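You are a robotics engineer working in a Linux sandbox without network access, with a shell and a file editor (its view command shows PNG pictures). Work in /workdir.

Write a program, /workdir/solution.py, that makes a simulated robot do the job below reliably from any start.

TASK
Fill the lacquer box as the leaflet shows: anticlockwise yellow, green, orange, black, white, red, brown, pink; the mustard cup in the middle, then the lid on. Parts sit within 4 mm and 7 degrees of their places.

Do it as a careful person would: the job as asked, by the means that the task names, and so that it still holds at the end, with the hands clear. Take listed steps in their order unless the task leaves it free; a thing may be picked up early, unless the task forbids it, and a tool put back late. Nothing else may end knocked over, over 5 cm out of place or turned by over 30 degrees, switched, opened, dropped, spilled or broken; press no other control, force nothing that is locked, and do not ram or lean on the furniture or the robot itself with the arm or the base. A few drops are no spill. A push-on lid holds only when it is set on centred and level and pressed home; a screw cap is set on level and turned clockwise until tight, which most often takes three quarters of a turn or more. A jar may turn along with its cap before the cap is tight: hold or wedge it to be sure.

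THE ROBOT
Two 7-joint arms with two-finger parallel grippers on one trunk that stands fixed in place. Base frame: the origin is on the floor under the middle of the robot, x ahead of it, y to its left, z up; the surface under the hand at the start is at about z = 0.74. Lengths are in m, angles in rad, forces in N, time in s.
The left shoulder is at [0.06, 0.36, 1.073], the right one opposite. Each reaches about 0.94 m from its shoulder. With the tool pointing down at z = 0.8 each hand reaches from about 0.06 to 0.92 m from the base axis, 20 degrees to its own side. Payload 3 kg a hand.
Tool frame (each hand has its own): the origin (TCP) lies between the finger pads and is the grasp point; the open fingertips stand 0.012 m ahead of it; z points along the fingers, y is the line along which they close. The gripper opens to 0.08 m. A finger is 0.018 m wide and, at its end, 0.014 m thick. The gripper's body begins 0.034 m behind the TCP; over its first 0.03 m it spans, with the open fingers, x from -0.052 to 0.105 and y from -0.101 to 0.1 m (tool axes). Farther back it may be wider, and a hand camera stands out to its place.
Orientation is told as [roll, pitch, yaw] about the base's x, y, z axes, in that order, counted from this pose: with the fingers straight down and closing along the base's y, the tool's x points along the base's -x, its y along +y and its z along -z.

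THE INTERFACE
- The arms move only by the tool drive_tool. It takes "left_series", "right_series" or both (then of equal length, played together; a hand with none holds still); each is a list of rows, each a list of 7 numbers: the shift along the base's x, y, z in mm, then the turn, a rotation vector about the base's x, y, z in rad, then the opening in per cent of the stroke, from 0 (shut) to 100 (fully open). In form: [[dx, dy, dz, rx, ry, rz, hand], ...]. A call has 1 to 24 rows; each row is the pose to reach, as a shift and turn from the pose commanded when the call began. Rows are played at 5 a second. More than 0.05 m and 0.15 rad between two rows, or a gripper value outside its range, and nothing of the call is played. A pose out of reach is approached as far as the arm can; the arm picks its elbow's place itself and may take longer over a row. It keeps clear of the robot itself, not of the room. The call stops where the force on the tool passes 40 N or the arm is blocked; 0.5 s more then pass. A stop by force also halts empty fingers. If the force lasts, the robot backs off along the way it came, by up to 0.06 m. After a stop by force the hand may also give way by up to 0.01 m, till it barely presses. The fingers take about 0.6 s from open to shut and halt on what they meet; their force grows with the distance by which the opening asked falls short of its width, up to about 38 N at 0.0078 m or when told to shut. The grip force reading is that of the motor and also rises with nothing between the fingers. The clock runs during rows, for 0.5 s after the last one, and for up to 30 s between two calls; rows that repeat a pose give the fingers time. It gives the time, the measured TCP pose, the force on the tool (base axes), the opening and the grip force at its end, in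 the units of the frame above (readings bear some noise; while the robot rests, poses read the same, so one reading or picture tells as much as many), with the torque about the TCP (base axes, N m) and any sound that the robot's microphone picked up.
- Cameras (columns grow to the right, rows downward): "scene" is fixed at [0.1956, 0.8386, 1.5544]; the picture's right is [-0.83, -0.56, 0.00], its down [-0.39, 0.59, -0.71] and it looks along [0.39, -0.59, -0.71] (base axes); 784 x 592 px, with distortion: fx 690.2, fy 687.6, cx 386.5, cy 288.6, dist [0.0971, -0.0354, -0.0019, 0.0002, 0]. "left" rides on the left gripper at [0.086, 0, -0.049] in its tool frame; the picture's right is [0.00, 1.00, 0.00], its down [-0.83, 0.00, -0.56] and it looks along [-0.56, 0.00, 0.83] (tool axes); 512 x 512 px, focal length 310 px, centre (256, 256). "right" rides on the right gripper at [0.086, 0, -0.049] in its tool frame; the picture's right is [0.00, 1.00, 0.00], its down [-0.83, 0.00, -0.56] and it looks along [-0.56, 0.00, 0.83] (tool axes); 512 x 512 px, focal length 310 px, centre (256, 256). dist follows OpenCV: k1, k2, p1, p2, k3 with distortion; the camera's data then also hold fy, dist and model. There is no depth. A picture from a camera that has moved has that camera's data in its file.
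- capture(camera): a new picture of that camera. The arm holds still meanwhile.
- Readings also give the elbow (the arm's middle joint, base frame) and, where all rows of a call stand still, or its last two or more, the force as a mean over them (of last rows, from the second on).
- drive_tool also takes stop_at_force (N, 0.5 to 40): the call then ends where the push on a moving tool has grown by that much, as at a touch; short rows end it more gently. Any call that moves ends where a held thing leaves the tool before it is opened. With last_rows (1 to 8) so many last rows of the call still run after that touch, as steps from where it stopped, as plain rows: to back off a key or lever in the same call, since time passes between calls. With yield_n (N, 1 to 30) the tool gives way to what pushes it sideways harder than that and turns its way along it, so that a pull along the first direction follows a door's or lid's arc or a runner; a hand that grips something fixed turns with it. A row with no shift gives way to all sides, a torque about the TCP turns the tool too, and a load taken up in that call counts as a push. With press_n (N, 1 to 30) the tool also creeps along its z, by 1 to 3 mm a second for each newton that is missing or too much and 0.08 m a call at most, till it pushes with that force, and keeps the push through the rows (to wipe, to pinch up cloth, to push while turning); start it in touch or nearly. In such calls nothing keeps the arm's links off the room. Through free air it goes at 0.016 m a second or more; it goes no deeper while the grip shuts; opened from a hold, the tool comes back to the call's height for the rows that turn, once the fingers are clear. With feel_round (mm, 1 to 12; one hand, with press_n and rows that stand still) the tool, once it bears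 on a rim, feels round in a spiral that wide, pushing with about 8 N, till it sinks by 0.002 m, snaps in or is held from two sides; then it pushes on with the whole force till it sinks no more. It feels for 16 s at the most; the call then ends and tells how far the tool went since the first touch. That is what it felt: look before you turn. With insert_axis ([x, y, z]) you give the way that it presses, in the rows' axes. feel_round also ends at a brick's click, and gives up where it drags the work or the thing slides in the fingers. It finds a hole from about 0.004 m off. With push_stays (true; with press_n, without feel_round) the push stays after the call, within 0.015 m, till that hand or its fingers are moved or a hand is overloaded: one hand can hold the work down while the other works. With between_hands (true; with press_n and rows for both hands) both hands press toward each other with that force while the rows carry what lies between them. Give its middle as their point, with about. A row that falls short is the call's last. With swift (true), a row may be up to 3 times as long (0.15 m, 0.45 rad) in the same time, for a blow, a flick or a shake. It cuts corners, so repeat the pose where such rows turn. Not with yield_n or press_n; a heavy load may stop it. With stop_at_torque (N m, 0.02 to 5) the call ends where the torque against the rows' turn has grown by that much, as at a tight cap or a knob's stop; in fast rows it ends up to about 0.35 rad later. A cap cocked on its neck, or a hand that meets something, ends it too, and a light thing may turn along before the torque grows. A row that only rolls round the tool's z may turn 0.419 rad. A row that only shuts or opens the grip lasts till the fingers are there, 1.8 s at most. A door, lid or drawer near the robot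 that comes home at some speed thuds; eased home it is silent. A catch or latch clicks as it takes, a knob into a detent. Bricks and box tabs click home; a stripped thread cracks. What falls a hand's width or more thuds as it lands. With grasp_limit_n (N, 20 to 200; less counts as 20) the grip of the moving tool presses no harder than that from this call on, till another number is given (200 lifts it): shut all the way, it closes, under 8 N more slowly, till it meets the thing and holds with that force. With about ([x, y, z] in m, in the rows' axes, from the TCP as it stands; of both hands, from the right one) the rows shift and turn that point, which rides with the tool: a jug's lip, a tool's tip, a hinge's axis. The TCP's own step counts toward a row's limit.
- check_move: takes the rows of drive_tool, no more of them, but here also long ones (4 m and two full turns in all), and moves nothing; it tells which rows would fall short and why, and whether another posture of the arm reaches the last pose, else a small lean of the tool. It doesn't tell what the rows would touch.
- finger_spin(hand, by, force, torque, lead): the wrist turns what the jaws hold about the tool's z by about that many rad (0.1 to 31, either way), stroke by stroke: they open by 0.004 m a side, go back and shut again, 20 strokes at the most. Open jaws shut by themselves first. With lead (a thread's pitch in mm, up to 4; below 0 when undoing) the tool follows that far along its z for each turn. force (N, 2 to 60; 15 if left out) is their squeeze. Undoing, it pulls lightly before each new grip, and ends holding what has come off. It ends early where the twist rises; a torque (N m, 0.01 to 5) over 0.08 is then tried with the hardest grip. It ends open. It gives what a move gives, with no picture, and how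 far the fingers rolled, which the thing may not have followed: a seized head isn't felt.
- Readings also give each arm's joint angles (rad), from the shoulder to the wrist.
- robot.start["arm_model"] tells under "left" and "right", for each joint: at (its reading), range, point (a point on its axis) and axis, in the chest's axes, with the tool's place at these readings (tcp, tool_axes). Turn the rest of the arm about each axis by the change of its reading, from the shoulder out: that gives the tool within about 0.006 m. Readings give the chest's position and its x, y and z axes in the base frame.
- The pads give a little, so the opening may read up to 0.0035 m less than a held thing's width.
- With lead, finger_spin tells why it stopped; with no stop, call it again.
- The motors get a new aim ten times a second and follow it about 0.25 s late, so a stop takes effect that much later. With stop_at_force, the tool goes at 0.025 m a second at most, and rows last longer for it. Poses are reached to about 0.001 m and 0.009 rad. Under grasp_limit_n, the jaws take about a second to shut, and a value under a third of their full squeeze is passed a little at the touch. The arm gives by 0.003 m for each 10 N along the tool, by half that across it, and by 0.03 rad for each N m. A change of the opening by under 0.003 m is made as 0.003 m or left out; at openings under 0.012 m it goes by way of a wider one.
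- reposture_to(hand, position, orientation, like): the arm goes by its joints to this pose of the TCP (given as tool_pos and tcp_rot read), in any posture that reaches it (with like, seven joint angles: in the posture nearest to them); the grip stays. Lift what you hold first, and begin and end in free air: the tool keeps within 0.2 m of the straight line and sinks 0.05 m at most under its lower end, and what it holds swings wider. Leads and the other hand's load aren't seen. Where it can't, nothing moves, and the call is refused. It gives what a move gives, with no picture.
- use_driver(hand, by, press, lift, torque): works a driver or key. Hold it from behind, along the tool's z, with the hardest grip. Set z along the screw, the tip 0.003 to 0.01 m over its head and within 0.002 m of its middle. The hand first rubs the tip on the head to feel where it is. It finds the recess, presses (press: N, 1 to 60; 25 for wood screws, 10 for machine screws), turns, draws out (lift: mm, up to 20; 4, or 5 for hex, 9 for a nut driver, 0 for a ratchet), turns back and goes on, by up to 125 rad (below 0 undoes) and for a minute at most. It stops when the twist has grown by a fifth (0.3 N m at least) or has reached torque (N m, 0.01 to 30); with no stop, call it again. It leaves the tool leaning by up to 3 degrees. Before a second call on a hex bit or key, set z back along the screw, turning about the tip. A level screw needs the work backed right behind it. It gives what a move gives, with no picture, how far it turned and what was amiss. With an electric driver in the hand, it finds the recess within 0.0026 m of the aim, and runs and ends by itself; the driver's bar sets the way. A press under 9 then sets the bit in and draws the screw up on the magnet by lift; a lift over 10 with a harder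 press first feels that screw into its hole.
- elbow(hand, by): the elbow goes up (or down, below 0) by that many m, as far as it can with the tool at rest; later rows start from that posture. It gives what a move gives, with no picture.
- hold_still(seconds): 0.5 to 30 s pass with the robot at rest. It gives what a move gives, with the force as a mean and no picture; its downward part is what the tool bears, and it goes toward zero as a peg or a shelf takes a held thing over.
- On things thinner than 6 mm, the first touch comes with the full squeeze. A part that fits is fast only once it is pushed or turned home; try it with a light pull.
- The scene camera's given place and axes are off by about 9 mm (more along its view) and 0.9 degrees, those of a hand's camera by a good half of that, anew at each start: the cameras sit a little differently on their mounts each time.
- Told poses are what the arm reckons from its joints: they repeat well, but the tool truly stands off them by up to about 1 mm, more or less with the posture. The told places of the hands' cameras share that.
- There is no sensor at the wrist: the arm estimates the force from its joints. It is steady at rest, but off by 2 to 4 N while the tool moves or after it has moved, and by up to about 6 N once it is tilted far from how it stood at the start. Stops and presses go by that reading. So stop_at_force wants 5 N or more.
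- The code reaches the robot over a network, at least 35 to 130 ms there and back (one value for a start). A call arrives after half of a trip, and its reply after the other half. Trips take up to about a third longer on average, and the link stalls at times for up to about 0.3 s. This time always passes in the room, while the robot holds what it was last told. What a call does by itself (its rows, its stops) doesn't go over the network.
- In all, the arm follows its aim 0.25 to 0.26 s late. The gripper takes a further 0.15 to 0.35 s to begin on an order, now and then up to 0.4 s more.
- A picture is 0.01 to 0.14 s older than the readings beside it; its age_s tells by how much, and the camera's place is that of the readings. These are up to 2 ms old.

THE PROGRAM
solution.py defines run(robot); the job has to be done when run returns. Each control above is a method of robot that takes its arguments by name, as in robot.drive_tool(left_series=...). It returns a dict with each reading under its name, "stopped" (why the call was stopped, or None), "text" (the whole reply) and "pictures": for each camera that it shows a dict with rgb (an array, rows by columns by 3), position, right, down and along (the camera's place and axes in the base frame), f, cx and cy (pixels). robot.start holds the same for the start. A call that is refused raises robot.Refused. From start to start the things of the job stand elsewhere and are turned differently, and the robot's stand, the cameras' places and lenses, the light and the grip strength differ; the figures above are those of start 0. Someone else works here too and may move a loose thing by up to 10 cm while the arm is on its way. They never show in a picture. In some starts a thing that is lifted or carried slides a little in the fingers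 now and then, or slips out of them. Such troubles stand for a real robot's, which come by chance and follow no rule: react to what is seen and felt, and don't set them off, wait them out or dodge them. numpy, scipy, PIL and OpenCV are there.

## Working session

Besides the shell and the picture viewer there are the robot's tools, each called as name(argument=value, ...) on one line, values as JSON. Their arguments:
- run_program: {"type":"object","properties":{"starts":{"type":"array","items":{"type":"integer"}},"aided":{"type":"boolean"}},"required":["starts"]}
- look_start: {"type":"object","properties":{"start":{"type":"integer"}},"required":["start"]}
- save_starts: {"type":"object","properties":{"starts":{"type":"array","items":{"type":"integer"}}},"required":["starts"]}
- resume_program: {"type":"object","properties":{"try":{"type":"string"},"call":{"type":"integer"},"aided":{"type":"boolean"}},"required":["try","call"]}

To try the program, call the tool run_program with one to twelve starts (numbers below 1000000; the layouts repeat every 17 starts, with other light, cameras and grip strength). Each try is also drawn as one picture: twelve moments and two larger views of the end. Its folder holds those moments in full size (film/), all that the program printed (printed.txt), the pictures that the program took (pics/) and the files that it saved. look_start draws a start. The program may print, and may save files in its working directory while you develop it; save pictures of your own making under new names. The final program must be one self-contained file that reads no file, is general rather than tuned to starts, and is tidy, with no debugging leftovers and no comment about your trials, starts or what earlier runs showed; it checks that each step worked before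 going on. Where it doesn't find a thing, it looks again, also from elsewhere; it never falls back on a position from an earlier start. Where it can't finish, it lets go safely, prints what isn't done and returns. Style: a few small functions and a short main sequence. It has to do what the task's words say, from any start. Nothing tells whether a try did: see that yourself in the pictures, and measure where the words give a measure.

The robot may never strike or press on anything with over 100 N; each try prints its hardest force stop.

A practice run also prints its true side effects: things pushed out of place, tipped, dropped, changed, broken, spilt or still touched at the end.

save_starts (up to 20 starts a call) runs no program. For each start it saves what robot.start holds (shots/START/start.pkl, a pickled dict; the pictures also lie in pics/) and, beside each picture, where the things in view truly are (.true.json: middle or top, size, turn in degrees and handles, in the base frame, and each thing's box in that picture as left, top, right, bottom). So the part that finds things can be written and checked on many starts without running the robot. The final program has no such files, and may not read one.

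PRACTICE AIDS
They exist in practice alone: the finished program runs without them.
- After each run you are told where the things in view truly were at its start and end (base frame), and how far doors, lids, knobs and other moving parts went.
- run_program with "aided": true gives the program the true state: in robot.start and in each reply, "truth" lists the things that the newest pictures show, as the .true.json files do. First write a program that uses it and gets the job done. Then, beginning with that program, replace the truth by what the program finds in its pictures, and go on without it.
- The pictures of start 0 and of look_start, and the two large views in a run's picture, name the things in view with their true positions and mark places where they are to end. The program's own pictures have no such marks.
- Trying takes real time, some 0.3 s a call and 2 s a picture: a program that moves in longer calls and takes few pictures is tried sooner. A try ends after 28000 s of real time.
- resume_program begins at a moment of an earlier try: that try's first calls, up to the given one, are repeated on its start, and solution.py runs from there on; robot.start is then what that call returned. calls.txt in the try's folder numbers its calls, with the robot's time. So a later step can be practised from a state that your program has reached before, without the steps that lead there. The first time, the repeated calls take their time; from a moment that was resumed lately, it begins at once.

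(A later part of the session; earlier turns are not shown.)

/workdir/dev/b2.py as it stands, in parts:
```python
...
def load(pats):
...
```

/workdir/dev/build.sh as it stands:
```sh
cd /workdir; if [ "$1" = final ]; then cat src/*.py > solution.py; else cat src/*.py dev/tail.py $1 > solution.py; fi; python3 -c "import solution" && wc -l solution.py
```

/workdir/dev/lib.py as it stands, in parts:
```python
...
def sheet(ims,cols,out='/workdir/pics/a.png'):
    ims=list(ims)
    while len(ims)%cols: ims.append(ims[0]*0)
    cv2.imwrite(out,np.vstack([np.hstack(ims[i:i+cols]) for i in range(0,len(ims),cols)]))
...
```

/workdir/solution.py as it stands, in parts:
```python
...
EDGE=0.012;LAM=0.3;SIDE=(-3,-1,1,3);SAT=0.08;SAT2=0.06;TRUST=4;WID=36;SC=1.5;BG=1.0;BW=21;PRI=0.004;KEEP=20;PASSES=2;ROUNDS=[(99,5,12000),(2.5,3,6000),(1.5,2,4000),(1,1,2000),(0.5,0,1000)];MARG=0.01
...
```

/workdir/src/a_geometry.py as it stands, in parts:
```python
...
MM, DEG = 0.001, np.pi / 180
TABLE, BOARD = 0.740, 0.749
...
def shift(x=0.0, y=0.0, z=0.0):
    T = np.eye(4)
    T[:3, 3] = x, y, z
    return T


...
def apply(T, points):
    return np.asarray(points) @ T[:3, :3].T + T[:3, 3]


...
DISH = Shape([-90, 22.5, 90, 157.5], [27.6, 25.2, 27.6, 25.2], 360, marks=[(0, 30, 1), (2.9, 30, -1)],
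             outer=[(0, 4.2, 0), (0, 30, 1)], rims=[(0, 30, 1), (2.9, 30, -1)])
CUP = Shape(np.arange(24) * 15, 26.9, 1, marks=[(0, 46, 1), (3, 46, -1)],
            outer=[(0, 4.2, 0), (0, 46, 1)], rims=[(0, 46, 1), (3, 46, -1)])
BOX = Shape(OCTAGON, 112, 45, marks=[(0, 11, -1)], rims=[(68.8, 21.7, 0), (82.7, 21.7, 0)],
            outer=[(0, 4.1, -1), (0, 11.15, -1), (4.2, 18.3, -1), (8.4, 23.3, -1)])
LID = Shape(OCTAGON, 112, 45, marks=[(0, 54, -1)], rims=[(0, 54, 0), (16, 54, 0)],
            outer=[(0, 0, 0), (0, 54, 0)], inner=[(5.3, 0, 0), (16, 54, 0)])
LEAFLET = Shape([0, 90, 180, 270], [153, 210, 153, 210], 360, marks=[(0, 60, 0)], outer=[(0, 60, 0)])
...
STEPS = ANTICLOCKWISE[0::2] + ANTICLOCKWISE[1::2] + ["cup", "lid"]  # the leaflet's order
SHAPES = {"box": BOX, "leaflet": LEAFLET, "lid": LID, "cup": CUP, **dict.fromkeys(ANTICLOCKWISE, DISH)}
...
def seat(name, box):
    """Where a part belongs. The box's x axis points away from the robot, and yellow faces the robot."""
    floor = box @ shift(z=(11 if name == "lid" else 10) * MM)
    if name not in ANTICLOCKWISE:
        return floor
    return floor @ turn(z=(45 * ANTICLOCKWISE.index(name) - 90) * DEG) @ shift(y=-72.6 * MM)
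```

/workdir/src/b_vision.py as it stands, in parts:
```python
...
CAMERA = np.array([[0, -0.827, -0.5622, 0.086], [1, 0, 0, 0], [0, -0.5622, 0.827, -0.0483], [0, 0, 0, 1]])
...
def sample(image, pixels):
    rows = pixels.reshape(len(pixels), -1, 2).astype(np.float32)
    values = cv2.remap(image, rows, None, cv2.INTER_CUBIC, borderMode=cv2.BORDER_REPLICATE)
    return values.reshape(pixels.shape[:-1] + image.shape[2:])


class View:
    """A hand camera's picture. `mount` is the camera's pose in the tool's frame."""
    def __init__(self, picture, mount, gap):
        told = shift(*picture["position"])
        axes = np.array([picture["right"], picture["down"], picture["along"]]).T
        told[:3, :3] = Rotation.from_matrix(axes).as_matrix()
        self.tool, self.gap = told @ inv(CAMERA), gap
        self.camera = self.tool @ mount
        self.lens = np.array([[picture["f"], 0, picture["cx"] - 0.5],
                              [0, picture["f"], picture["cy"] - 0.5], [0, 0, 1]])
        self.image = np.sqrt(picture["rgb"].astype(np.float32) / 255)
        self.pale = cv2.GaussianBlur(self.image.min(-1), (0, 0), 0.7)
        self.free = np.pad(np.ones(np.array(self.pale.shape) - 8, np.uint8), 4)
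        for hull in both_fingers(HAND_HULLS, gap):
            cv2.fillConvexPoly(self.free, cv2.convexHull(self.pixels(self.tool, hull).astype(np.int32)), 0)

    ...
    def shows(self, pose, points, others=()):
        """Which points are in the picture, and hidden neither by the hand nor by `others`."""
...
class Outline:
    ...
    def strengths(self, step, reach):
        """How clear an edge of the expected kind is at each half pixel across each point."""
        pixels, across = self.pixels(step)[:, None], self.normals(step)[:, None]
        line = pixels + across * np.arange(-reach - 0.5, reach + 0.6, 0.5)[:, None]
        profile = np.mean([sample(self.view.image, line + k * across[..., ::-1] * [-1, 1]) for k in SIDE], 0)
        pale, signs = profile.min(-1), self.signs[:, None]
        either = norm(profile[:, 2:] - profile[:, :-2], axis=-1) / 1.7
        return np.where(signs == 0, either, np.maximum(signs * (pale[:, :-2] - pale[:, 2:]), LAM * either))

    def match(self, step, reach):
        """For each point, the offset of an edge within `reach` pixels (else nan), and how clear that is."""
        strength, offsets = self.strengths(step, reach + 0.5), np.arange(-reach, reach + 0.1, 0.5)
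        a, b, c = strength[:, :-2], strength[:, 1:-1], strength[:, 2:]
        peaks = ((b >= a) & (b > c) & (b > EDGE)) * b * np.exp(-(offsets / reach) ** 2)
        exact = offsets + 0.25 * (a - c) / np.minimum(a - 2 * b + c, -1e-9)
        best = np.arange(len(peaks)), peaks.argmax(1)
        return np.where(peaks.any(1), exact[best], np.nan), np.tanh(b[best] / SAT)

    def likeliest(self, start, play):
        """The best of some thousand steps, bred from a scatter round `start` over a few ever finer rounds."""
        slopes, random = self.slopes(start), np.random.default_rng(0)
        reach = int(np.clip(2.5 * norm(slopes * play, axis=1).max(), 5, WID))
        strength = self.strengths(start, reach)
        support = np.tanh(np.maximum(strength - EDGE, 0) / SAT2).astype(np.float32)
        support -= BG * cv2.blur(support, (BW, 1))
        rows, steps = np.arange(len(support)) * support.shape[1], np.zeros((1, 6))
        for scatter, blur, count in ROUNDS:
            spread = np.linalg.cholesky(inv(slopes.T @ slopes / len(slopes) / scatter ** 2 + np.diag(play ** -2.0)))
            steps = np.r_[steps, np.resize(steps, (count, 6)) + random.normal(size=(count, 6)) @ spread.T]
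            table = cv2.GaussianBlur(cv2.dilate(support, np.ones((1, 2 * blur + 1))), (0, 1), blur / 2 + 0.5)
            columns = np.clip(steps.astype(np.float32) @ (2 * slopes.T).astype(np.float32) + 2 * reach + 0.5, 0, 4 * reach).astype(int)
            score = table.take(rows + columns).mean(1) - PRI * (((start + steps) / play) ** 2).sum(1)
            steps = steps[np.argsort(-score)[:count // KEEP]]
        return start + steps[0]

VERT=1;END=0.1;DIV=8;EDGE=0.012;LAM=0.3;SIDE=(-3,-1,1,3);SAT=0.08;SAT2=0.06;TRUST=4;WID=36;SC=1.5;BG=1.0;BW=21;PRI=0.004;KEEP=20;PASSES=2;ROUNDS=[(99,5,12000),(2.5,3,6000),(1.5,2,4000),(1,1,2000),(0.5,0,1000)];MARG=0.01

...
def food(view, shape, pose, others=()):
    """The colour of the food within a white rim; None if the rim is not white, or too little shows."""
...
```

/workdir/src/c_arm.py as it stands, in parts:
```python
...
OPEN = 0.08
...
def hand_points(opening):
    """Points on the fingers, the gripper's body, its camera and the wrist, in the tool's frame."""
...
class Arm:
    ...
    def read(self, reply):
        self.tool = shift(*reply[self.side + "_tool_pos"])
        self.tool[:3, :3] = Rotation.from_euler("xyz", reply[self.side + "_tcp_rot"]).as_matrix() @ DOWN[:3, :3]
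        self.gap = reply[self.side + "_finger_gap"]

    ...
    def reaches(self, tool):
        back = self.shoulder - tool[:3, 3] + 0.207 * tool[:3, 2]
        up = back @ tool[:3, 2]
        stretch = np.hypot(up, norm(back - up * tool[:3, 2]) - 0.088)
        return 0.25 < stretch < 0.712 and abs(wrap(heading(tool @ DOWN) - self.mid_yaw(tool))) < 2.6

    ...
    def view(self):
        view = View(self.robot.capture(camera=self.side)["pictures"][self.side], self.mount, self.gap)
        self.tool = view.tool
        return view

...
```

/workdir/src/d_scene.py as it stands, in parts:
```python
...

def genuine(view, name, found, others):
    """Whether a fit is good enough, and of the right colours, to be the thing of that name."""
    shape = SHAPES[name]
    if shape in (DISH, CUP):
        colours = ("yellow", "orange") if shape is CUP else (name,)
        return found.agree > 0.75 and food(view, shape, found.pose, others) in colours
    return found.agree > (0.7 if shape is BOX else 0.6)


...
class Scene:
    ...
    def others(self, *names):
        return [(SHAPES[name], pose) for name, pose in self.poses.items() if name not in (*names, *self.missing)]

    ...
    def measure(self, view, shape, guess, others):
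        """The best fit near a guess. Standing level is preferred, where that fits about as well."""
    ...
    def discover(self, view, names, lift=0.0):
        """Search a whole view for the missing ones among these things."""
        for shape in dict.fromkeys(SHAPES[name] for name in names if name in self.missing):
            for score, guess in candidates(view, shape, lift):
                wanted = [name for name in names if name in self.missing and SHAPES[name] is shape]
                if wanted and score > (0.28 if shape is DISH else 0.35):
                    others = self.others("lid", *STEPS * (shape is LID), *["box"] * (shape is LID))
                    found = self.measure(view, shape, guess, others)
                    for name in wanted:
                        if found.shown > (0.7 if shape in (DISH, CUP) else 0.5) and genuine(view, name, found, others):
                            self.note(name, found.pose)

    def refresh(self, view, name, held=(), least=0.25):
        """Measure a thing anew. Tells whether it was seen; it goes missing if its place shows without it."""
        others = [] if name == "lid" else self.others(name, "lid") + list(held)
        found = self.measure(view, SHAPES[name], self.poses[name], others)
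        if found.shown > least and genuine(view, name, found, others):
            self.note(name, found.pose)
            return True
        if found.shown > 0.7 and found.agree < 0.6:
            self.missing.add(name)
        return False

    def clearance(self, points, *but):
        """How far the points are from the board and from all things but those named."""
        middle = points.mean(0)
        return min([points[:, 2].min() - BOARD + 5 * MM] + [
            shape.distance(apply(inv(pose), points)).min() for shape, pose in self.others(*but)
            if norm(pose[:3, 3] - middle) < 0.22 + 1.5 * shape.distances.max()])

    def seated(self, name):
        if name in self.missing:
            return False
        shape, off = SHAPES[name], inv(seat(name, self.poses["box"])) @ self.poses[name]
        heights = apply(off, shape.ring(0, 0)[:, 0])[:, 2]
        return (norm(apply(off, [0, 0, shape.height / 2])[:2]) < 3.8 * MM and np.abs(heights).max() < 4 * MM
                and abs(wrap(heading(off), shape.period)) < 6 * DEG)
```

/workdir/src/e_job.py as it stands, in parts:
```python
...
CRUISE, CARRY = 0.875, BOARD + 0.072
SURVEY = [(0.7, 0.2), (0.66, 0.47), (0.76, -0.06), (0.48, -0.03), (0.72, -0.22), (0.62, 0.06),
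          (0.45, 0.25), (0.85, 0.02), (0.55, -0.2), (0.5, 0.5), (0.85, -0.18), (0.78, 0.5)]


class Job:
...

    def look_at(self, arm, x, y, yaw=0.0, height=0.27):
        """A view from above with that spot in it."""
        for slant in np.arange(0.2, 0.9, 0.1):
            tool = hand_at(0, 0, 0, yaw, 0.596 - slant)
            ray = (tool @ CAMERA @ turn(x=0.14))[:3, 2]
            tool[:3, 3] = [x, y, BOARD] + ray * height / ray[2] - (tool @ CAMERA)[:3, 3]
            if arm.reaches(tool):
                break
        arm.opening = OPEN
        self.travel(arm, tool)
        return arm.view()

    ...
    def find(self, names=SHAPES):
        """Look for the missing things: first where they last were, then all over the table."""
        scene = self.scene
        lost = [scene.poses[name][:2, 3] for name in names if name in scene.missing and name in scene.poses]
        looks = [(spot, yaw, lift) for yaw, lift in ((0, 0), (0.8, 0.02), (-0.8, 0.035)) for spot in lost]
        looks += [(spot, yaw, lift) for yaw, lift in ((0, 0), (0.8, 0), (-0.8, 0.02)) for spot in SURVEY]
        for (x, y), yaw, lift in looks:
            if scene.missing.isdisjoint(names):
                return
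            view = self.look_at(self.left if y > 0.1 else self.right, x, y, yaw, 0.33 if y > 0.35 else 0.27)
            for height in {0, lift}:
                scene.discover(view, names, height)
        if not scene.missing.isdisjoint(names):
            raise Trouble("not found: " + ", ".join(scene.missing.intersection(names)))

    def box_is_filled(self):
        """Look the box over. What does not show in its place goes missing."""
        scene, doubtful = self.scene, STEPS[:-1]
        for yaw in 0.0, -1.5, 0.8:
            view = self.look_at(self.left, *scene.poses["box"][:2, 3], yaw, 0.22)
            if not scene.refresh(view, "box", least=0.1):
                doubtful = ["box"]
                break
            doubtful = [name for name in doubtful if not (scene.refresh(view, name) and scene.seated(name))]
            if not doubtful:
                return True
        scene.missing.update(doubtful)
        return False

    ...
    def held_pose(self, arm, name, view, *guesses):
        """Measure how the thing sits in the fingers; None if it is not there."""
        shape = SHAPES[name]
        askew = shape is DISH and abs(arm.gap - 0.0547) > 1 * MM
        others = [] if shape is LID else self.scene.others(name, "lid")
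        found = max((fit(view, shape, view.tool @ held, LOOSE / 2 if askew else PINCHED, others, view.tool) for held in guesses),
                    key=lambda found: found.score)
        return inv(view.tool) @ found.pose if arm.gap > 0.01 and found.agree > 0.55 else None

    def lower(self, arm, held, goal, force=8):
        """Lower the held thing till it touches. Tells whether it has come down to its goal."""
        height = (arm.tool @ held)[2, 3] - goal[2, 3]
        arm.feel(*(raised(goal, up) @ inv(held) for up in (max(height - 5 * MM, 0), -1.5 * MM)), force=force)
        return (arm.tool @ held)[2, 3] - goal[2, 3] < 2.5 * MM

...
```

View /workdir/pics/a.png

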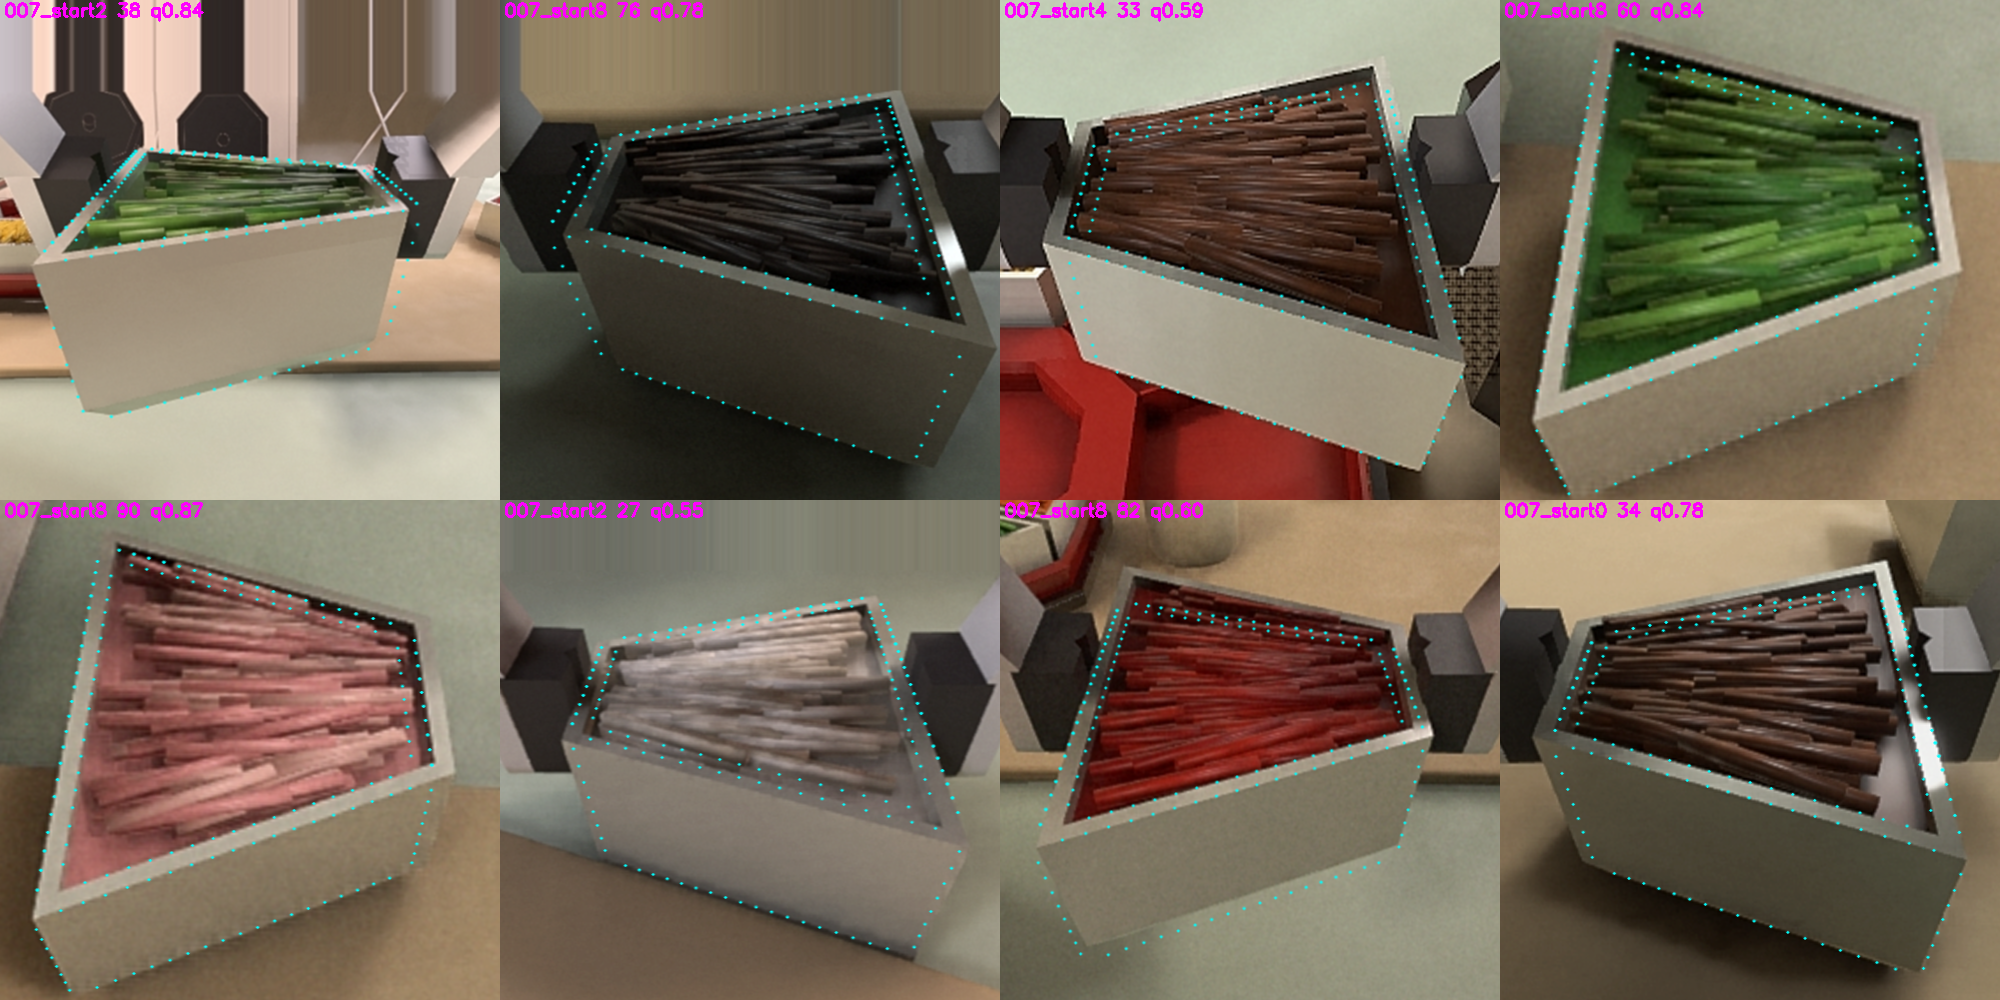

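```bash
cd /workdir && python3 - <<'EOF'
s=open('src/b_vision.py').read()
s=s.replace('''        self.free = np.pad(''','''        rough = norm([cv2.Sobel(self.image, -1, *axis, scale=1 / 8) for axis in ((1, 0), (0, 1))], axis=(0, 3))
        self.clutter = A0 + K0 * cv2.erode(cv2.blur(rough, (B0, B0)), np.ones((E0, E0)))
        self.free = np.pad(''')
s=s.replace('''        return np.where(signs == 0, either, np.maximum(signs * (pale[:, :-2] - pale[:, 2:]), LAM * either))
''','''        strength = np.where(signs == 0, either, np.maximum(signs * (pale[:, :-2] - pale[:, 2:]), LAM * either))
        return strength, np.tanh(np.maximum(strength - EDGE / 2, 0) / sample(self.view.clutter, line[:, 1:-1]))
''')
s=s.replace('''        strength, offsets = self.strengths(step, reach + 0.5), np.arange(-reach, reach + 0.1, 0.5)''','''        (strength, clear), offsets = self.strengths(step, reach + 0.5), np.arange(-reach, reach + 0.1, 0.5)''')
s=s.replace("np.tanh(b[best] / SAT)","clear[:, 1:-1][best]")
s=s.replace('''        strength = self.strengths(start, reach)
        support = np.tanh(np.maximum(strength - EDGE, 0) / SAT2).astype(np.float32)
''','''        support = self.strengths(start, reach)[1].astype(np.float32)
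''')
s=s.replace("VERT=1;END=0.1;","A0=0.02;K0=4;B0=4;E0=7;VERT=1;END=0.05;").replace("SAT=0.08;SAT2=0.06;","")
open('src/b_vision.py','w').write(s)
EOF
export OMP_NUM_THREADS=1 OPENBLAS_NUM_THREADS=1; S='sigs=[.8];'; python3 dev/b2.py 006,007 "${S}A0=.07;K0=0" "$S" "${S}K0=8" "${S}K0=8;A0=0.005" "${S}K0=8;A0=0.005;B0=6;E0=11" "${S}K0=8;LAM=0.6" "${S}K0=8;BG=0" "${S}K0=8;EDGE=0.006" "${S}K0=8;PRI=0.01" | cut -c1-200
```

```text
sigs=[.8];A0=.07;K0=0
 sig 0.8 | held 114 bad 8 gross 0 xy [0.57 1.56] q [0.56 0.7  0.89] | rest 205 bad 2 gross 0 xy [0.46 0.95] q [0.72 0.82 0.99] 24s
sigs=[.8];
 sig 0.8 | held 114 bad 1 gross 0 xy [0.54 1.15] q [0.59 0.73 0.89] | rest 205 bad 0 gross 0 xy [0.45 0.95] q [0.73 0.82 0.99] 29s
sigs=[.8];K0=8
 sig 0.8 | held 114 bad 1 gross 0 xy [0.53 1.1 ] q [0.57 0.71 0.89] | rest 205 bad 0 gross 0 xy [0.45 0.94] q [0.72 0.81 0.99] 38s
sigs=[.8];K0=8;A0=0.005
 sig 0.8 | held 114 bad 2 gross 1 xy [0.51 0.99] q [0.57 0.65 0.89] | rest 205 bad 0 gross 0 xy [0.45 0.94] q [0.72 0.81 0.99] 39s
sigs=[.8];K0=8;A0=0.005;B0=6;E0=11
 sig 0.8 | held 114 bad 2 gross 1 xy [0.47 1.12] q [0.56 0.73 0.89] | rest 205 bad 0 gross 0 xy [0.44 0.91] q [0.73 0.83 0.99] 40s
sigs=[.8];K0=8;LAM=0.6
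 sig 0.8 | held 114 bad 4 gross 0 xy [0.51 1.2 ] q [0.66 0.8  0.92] | rest 205 bad 0 gross 0 xy [0.45 0.96] q [0.72 0.85 0.99] 40s
sigs=[.8];K0=8;BG=0
 sig 0.8 | held 114 bad 3 gross 1 xy [0.52 1.13] q [0.57 0.71 0.89] | rest 205 bad 0 gross 0 xy [0.45 0.95] q [0.72 0.82 0.99] 39s
sigs=[.8];K0=8;EDGE=0.006
 sig 0.8 | held 114 bad 3 gross 1 xy [0.54 1.09] q [0.64 0.81 0.92] | rest 205 bad 0 gross 0 xy [0.45 0.95] q [0.78 0.86 0.99] 40s
sigs=[.8];K0=8;PRI=0.01
 sig 0.8 | held 114 bad 7 gross 1 xy [0.52 1.21] q [0.62 0.7  0.89] | rest 205 bad 0 gross 0 xy [0.45 0.99] q [0.72 0.82 0.99] 41s
```

```bash
cd /workdir && sed -i 's/A0=0.02;K0=4/A0=0.012;K0=6/' src/b_vision.py && cat > dev/cover.py <<'EOF'
exec(open('dev/lib.py').read())
import pickle
st=pickle.load(open(sorted(glob.glob('shots/*/start.pkl'))[0],'rb'))
class R: start=st
J=Job(R)
def fake(arm,goal): arm.tool=goal
J.travel=fake
def mk(s):
    c=s.tool@CAMERA; return View(dict(position=c[:3,3],right=c[:3,0],down=c[:3,1],along=c[:3,2],f=310,cx=256,cy=256,rgb=np.zeros((512,512,3))),CAMERA,.08)
Arm.view=mk
ims=[]; X=np.arange(1.0,.2,-.01); Y=np.arange(.7,-.4,-.01); tot=0
ring=np.array([[.036*np.cos(a),.036*np.sin(a),.03] for a in np.arange(12)*30*DEG])
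for x,y in eval(sys.argv[1]):
    v=J.look_at(J.left if y>.1 else J.right,x,y,0,.33 if y>.35 else .27); print(x,y,v.tool[:3,3].round(2),v.camera[:3,2].round(2))
    m=np.array([[v.shows(shift(a,b,BOARD),ring).mean()>.85 and abs(a-x)<.28 and abs(b-y)<.28 for b in Y] for a in X]); tot=tot+m
    ims.append(m*200)
ims.append(np.minimum(tot*80,255))
out=[]
for m in ims:
    m=cv2.cvtColor(cv2.resize(m.astype(np.uint8),None,fx=4,fy=4,interpolation=0),cv2.COLOR_GRAY2BGR); P=lambda x,y:(int((.7-y)*400),int((1-x)*400))
    cv2.rectangle(m,P(.89,.12),P(.31,-.29),(0,0,255),1); cv2.rectangle(m,(0,0),(439,319),(0,255,0),1); out.append(m)
sheet(out,4)
EOF
python3 dev/cover.py "[(0.7, 0.2), (0.66, 0.47), (0.76, -0.06), (0.48, -0.03), (0.72, -0.22), (0.45,-.2),(0.62, 0.06)]"
```

```text
0.7 0.2 [0.74 0.2  0.94] [ 0.2  -0.   -0.98]
0.66 0.47 [0.7  0.47 1.  ] [ 0.2  -0.   -0.98]
0.76 -0.06 [ 0.74 -0.06  0.96] [ 0.48 -0.   -0.88]
0.48 -0.03 [ 0.52 -0.03  0.94] [ 0.2  -0.   -0.98]
0.72 -0.22 [ 0.74 -0.22  0.95] [ 0.3   0.   -0.96]
0.45 -0.2 [ 0.49 -0.2   0.94] [ 0.2  -0.   -0.98]
0.62 0.06 [0.64 0.06 0.95] [ 0.3   0.   -0.96]
```

View /workdir/pics/a.png

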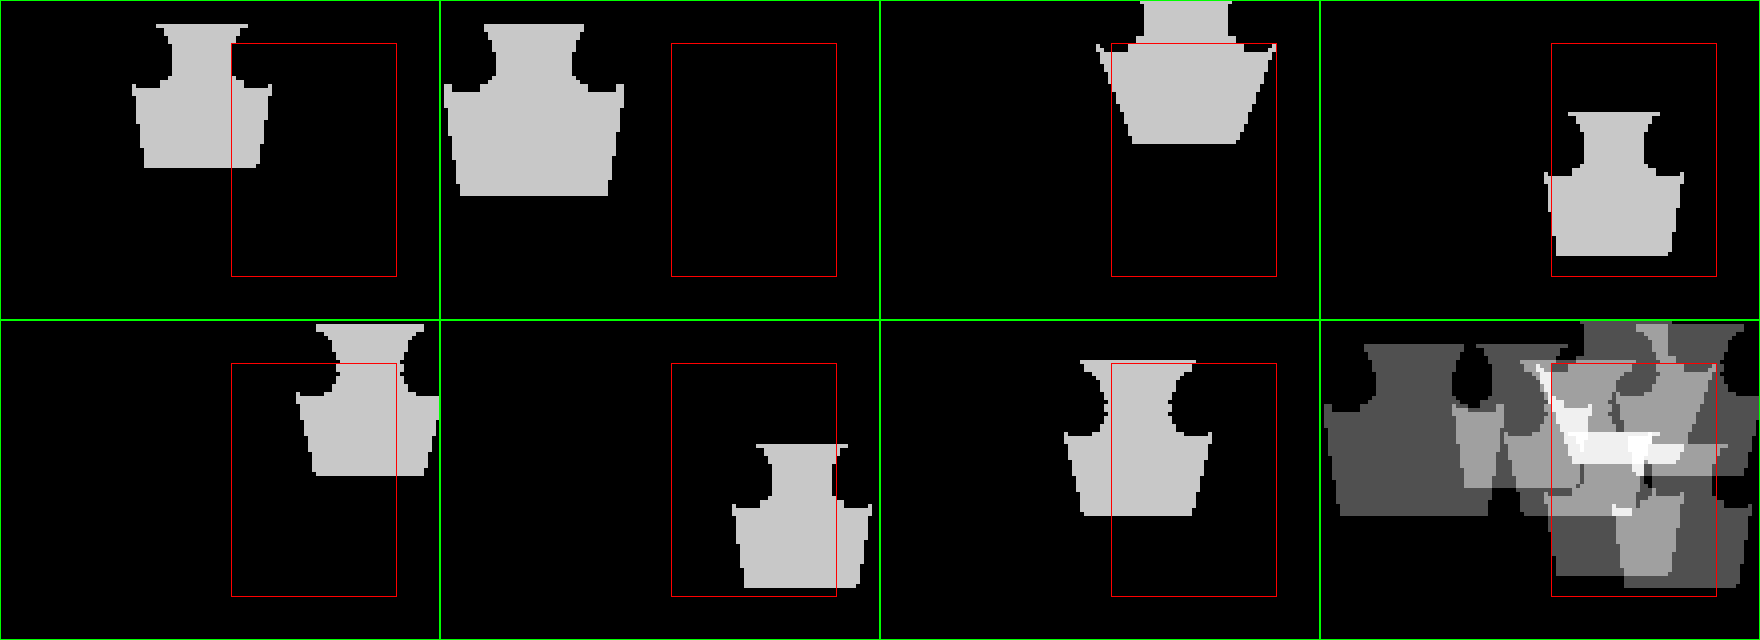

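```bash
cd /workdir && python3 - <<'EOF'
def sub(f,*pairs):
    s=open(f).read()
    for a,b in pairs:
        assert a in s,a
        s=s.replace(a,b)
    open(f,'w').write(s)
sub('src/a_geometry.py',('(11 if name == "lid" else 10)','(12 if name == "lid" else 10)'))
sub('src/d_scene.py',
('''def genuine(view, name, found, others):
    """Whether a fit is good enough, and of the right colours, to be the thing of that name."""
    shape = SHAPES[name]
    if shape in (DISH, CUP):
        colours = ("yellow", "orange") if shape is CUP else (name,)
        return found.agree > 0.75 and food(view, shape, found.pose, others) in colours
    return found.agree > (0.7 if shape is BOX else 0.6)
''','''def coloured_as(name, view, pose, others):
    shape = SHAPES[name]
    return shape not in (DISH, CUP) or food(view, shape, pose, others) in (("yellow", "orange") if shape is CUP else [name])
'''),
('''                    others = self.others("lid", *STEPS * (shape is LID), *["box"] * (shape is LID))
                    found = self.measure(view, shape, guess, others)
                    for name in wanted:
                        if found.shown > (0.7 if shape in (DISH, CUP) else 0.5) and genuine(view, name, found, others):
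''','''                    others = [] if shape is LID else self.others()
                    found = self.measure(view, shape, guess, others)
                    agree, shown = {BOX: (0.75, 0.2 if "box" in self.poses else 0.5), LID: (0.65, 0.5), LEAFLET: (0.6, 0.5)}.get(shape, (0.8, 0.65))
                    for name in wanted:
                        if found.agree > agree and found.shown > shown and coloured_as(name, view, found.pose, others):
'''),
('self.others(name, "lid") + list(held)','self.others(name) + list(held)'),
('if found.shown > least and genuine(view, name, found, others):','if found.shown > least and found.agree > 0.62 and coloured_as(name, view, found.pose, others):'),
)
sub('src/e_job.py',
('''SURVEY = [(0.7, 0.2), (0.66, 0.47), (0.76, -0.06), (0.48, -0.03), (0.72, -0.22), (0.62, 0.06),
          (0.45, 0.25), (0.85, 0.02), (0.55, -0.2), (0.5, 0.5), (0.85, -0.18), (0.78, 0.5)]
''','''SURVEY = [(0.7, 0.2), (0.66, 0.47), *product((0.6, 0.78, 0.41), (0.02, -0.2)), *product((0.45, 0.8), (0.25, 0.5))]
'''),
('''    def look_at(self, arm, x, y, yaw=0.0, height=0.27):
        """A view from above with that spot in it."""
        for slant in np.arange(0.2, 0.9, 0.1):
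''','''    def look_at(self, arm, x, y, yaw=0.0, height=0.27, slant=0.2):
        """A view from above with that spot in it, more slanted where the arm needs it."""
        for slant in np.arange(slant, 0.9, 0.1):
'''),
("            if arm.reaches(tool):\n","            if arm.reaches(tool) and self.scene.clearance(apply(tool, hand_points(OPEN))) > 0.02:\n"),
("""yaw, 0.33 if y > 0.35 else 0.27)""","""yaw, 0.33 if y > 0.35 else 0.27, 0.5 if yaw else 0.2)"""),
('''        scene, doubtful = self.scene, STEPS[:-1]
        for yaw in 0.0, -1.5, 0.8:
            view = self.look_at(self.left, *scene.poses["box"][:2, 3], yaw, 0.22)
            if not scene.refresh(view, "box", least=0.1):
                doubtful = ["box"]
                break
            doubtful = [name for name in doubtful if not (scene.refresh(view, name) and scene.seated(name))]
''','''        scene, doubtful = self.scene, ["box"] + STEPS[:-1]
        for yaw in 0.0, -0.8, 0.8:
            view = self.look_at(self.left, *scene.poses["box"][:2, 3], yaw, 0.2, 0.55)
            doubtful = [name for name in doubtful if not (scene.refresh(view, name, least=0.1) and (name == "box" or scene.seated(name)))]
'''),
('self.scene.others(name, "lid")','self.scene.others(name)'),
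("goal, force=8):","goal):"),("force=force)\n        return (arm.tool @ held)[2, 3] - goal[2, 3] < 2.5 * MM","force=14)\n        return (arm.tool @ held)[2, 3] - goal[2, 3] < 3 * MM"),
)
EOF
cat > dev/sub.py <<'EOF'
def sub(f,*pairs):
    s=open('/workdir/src/'+f).read()
    for a,b in pairs:
        assert a in s,a
        s=s.replace(a,b)
    open('/workdir/src/'+f,'w').write(s)
EOF
sh dev/build.sh
```

```text
967 solution.py
```

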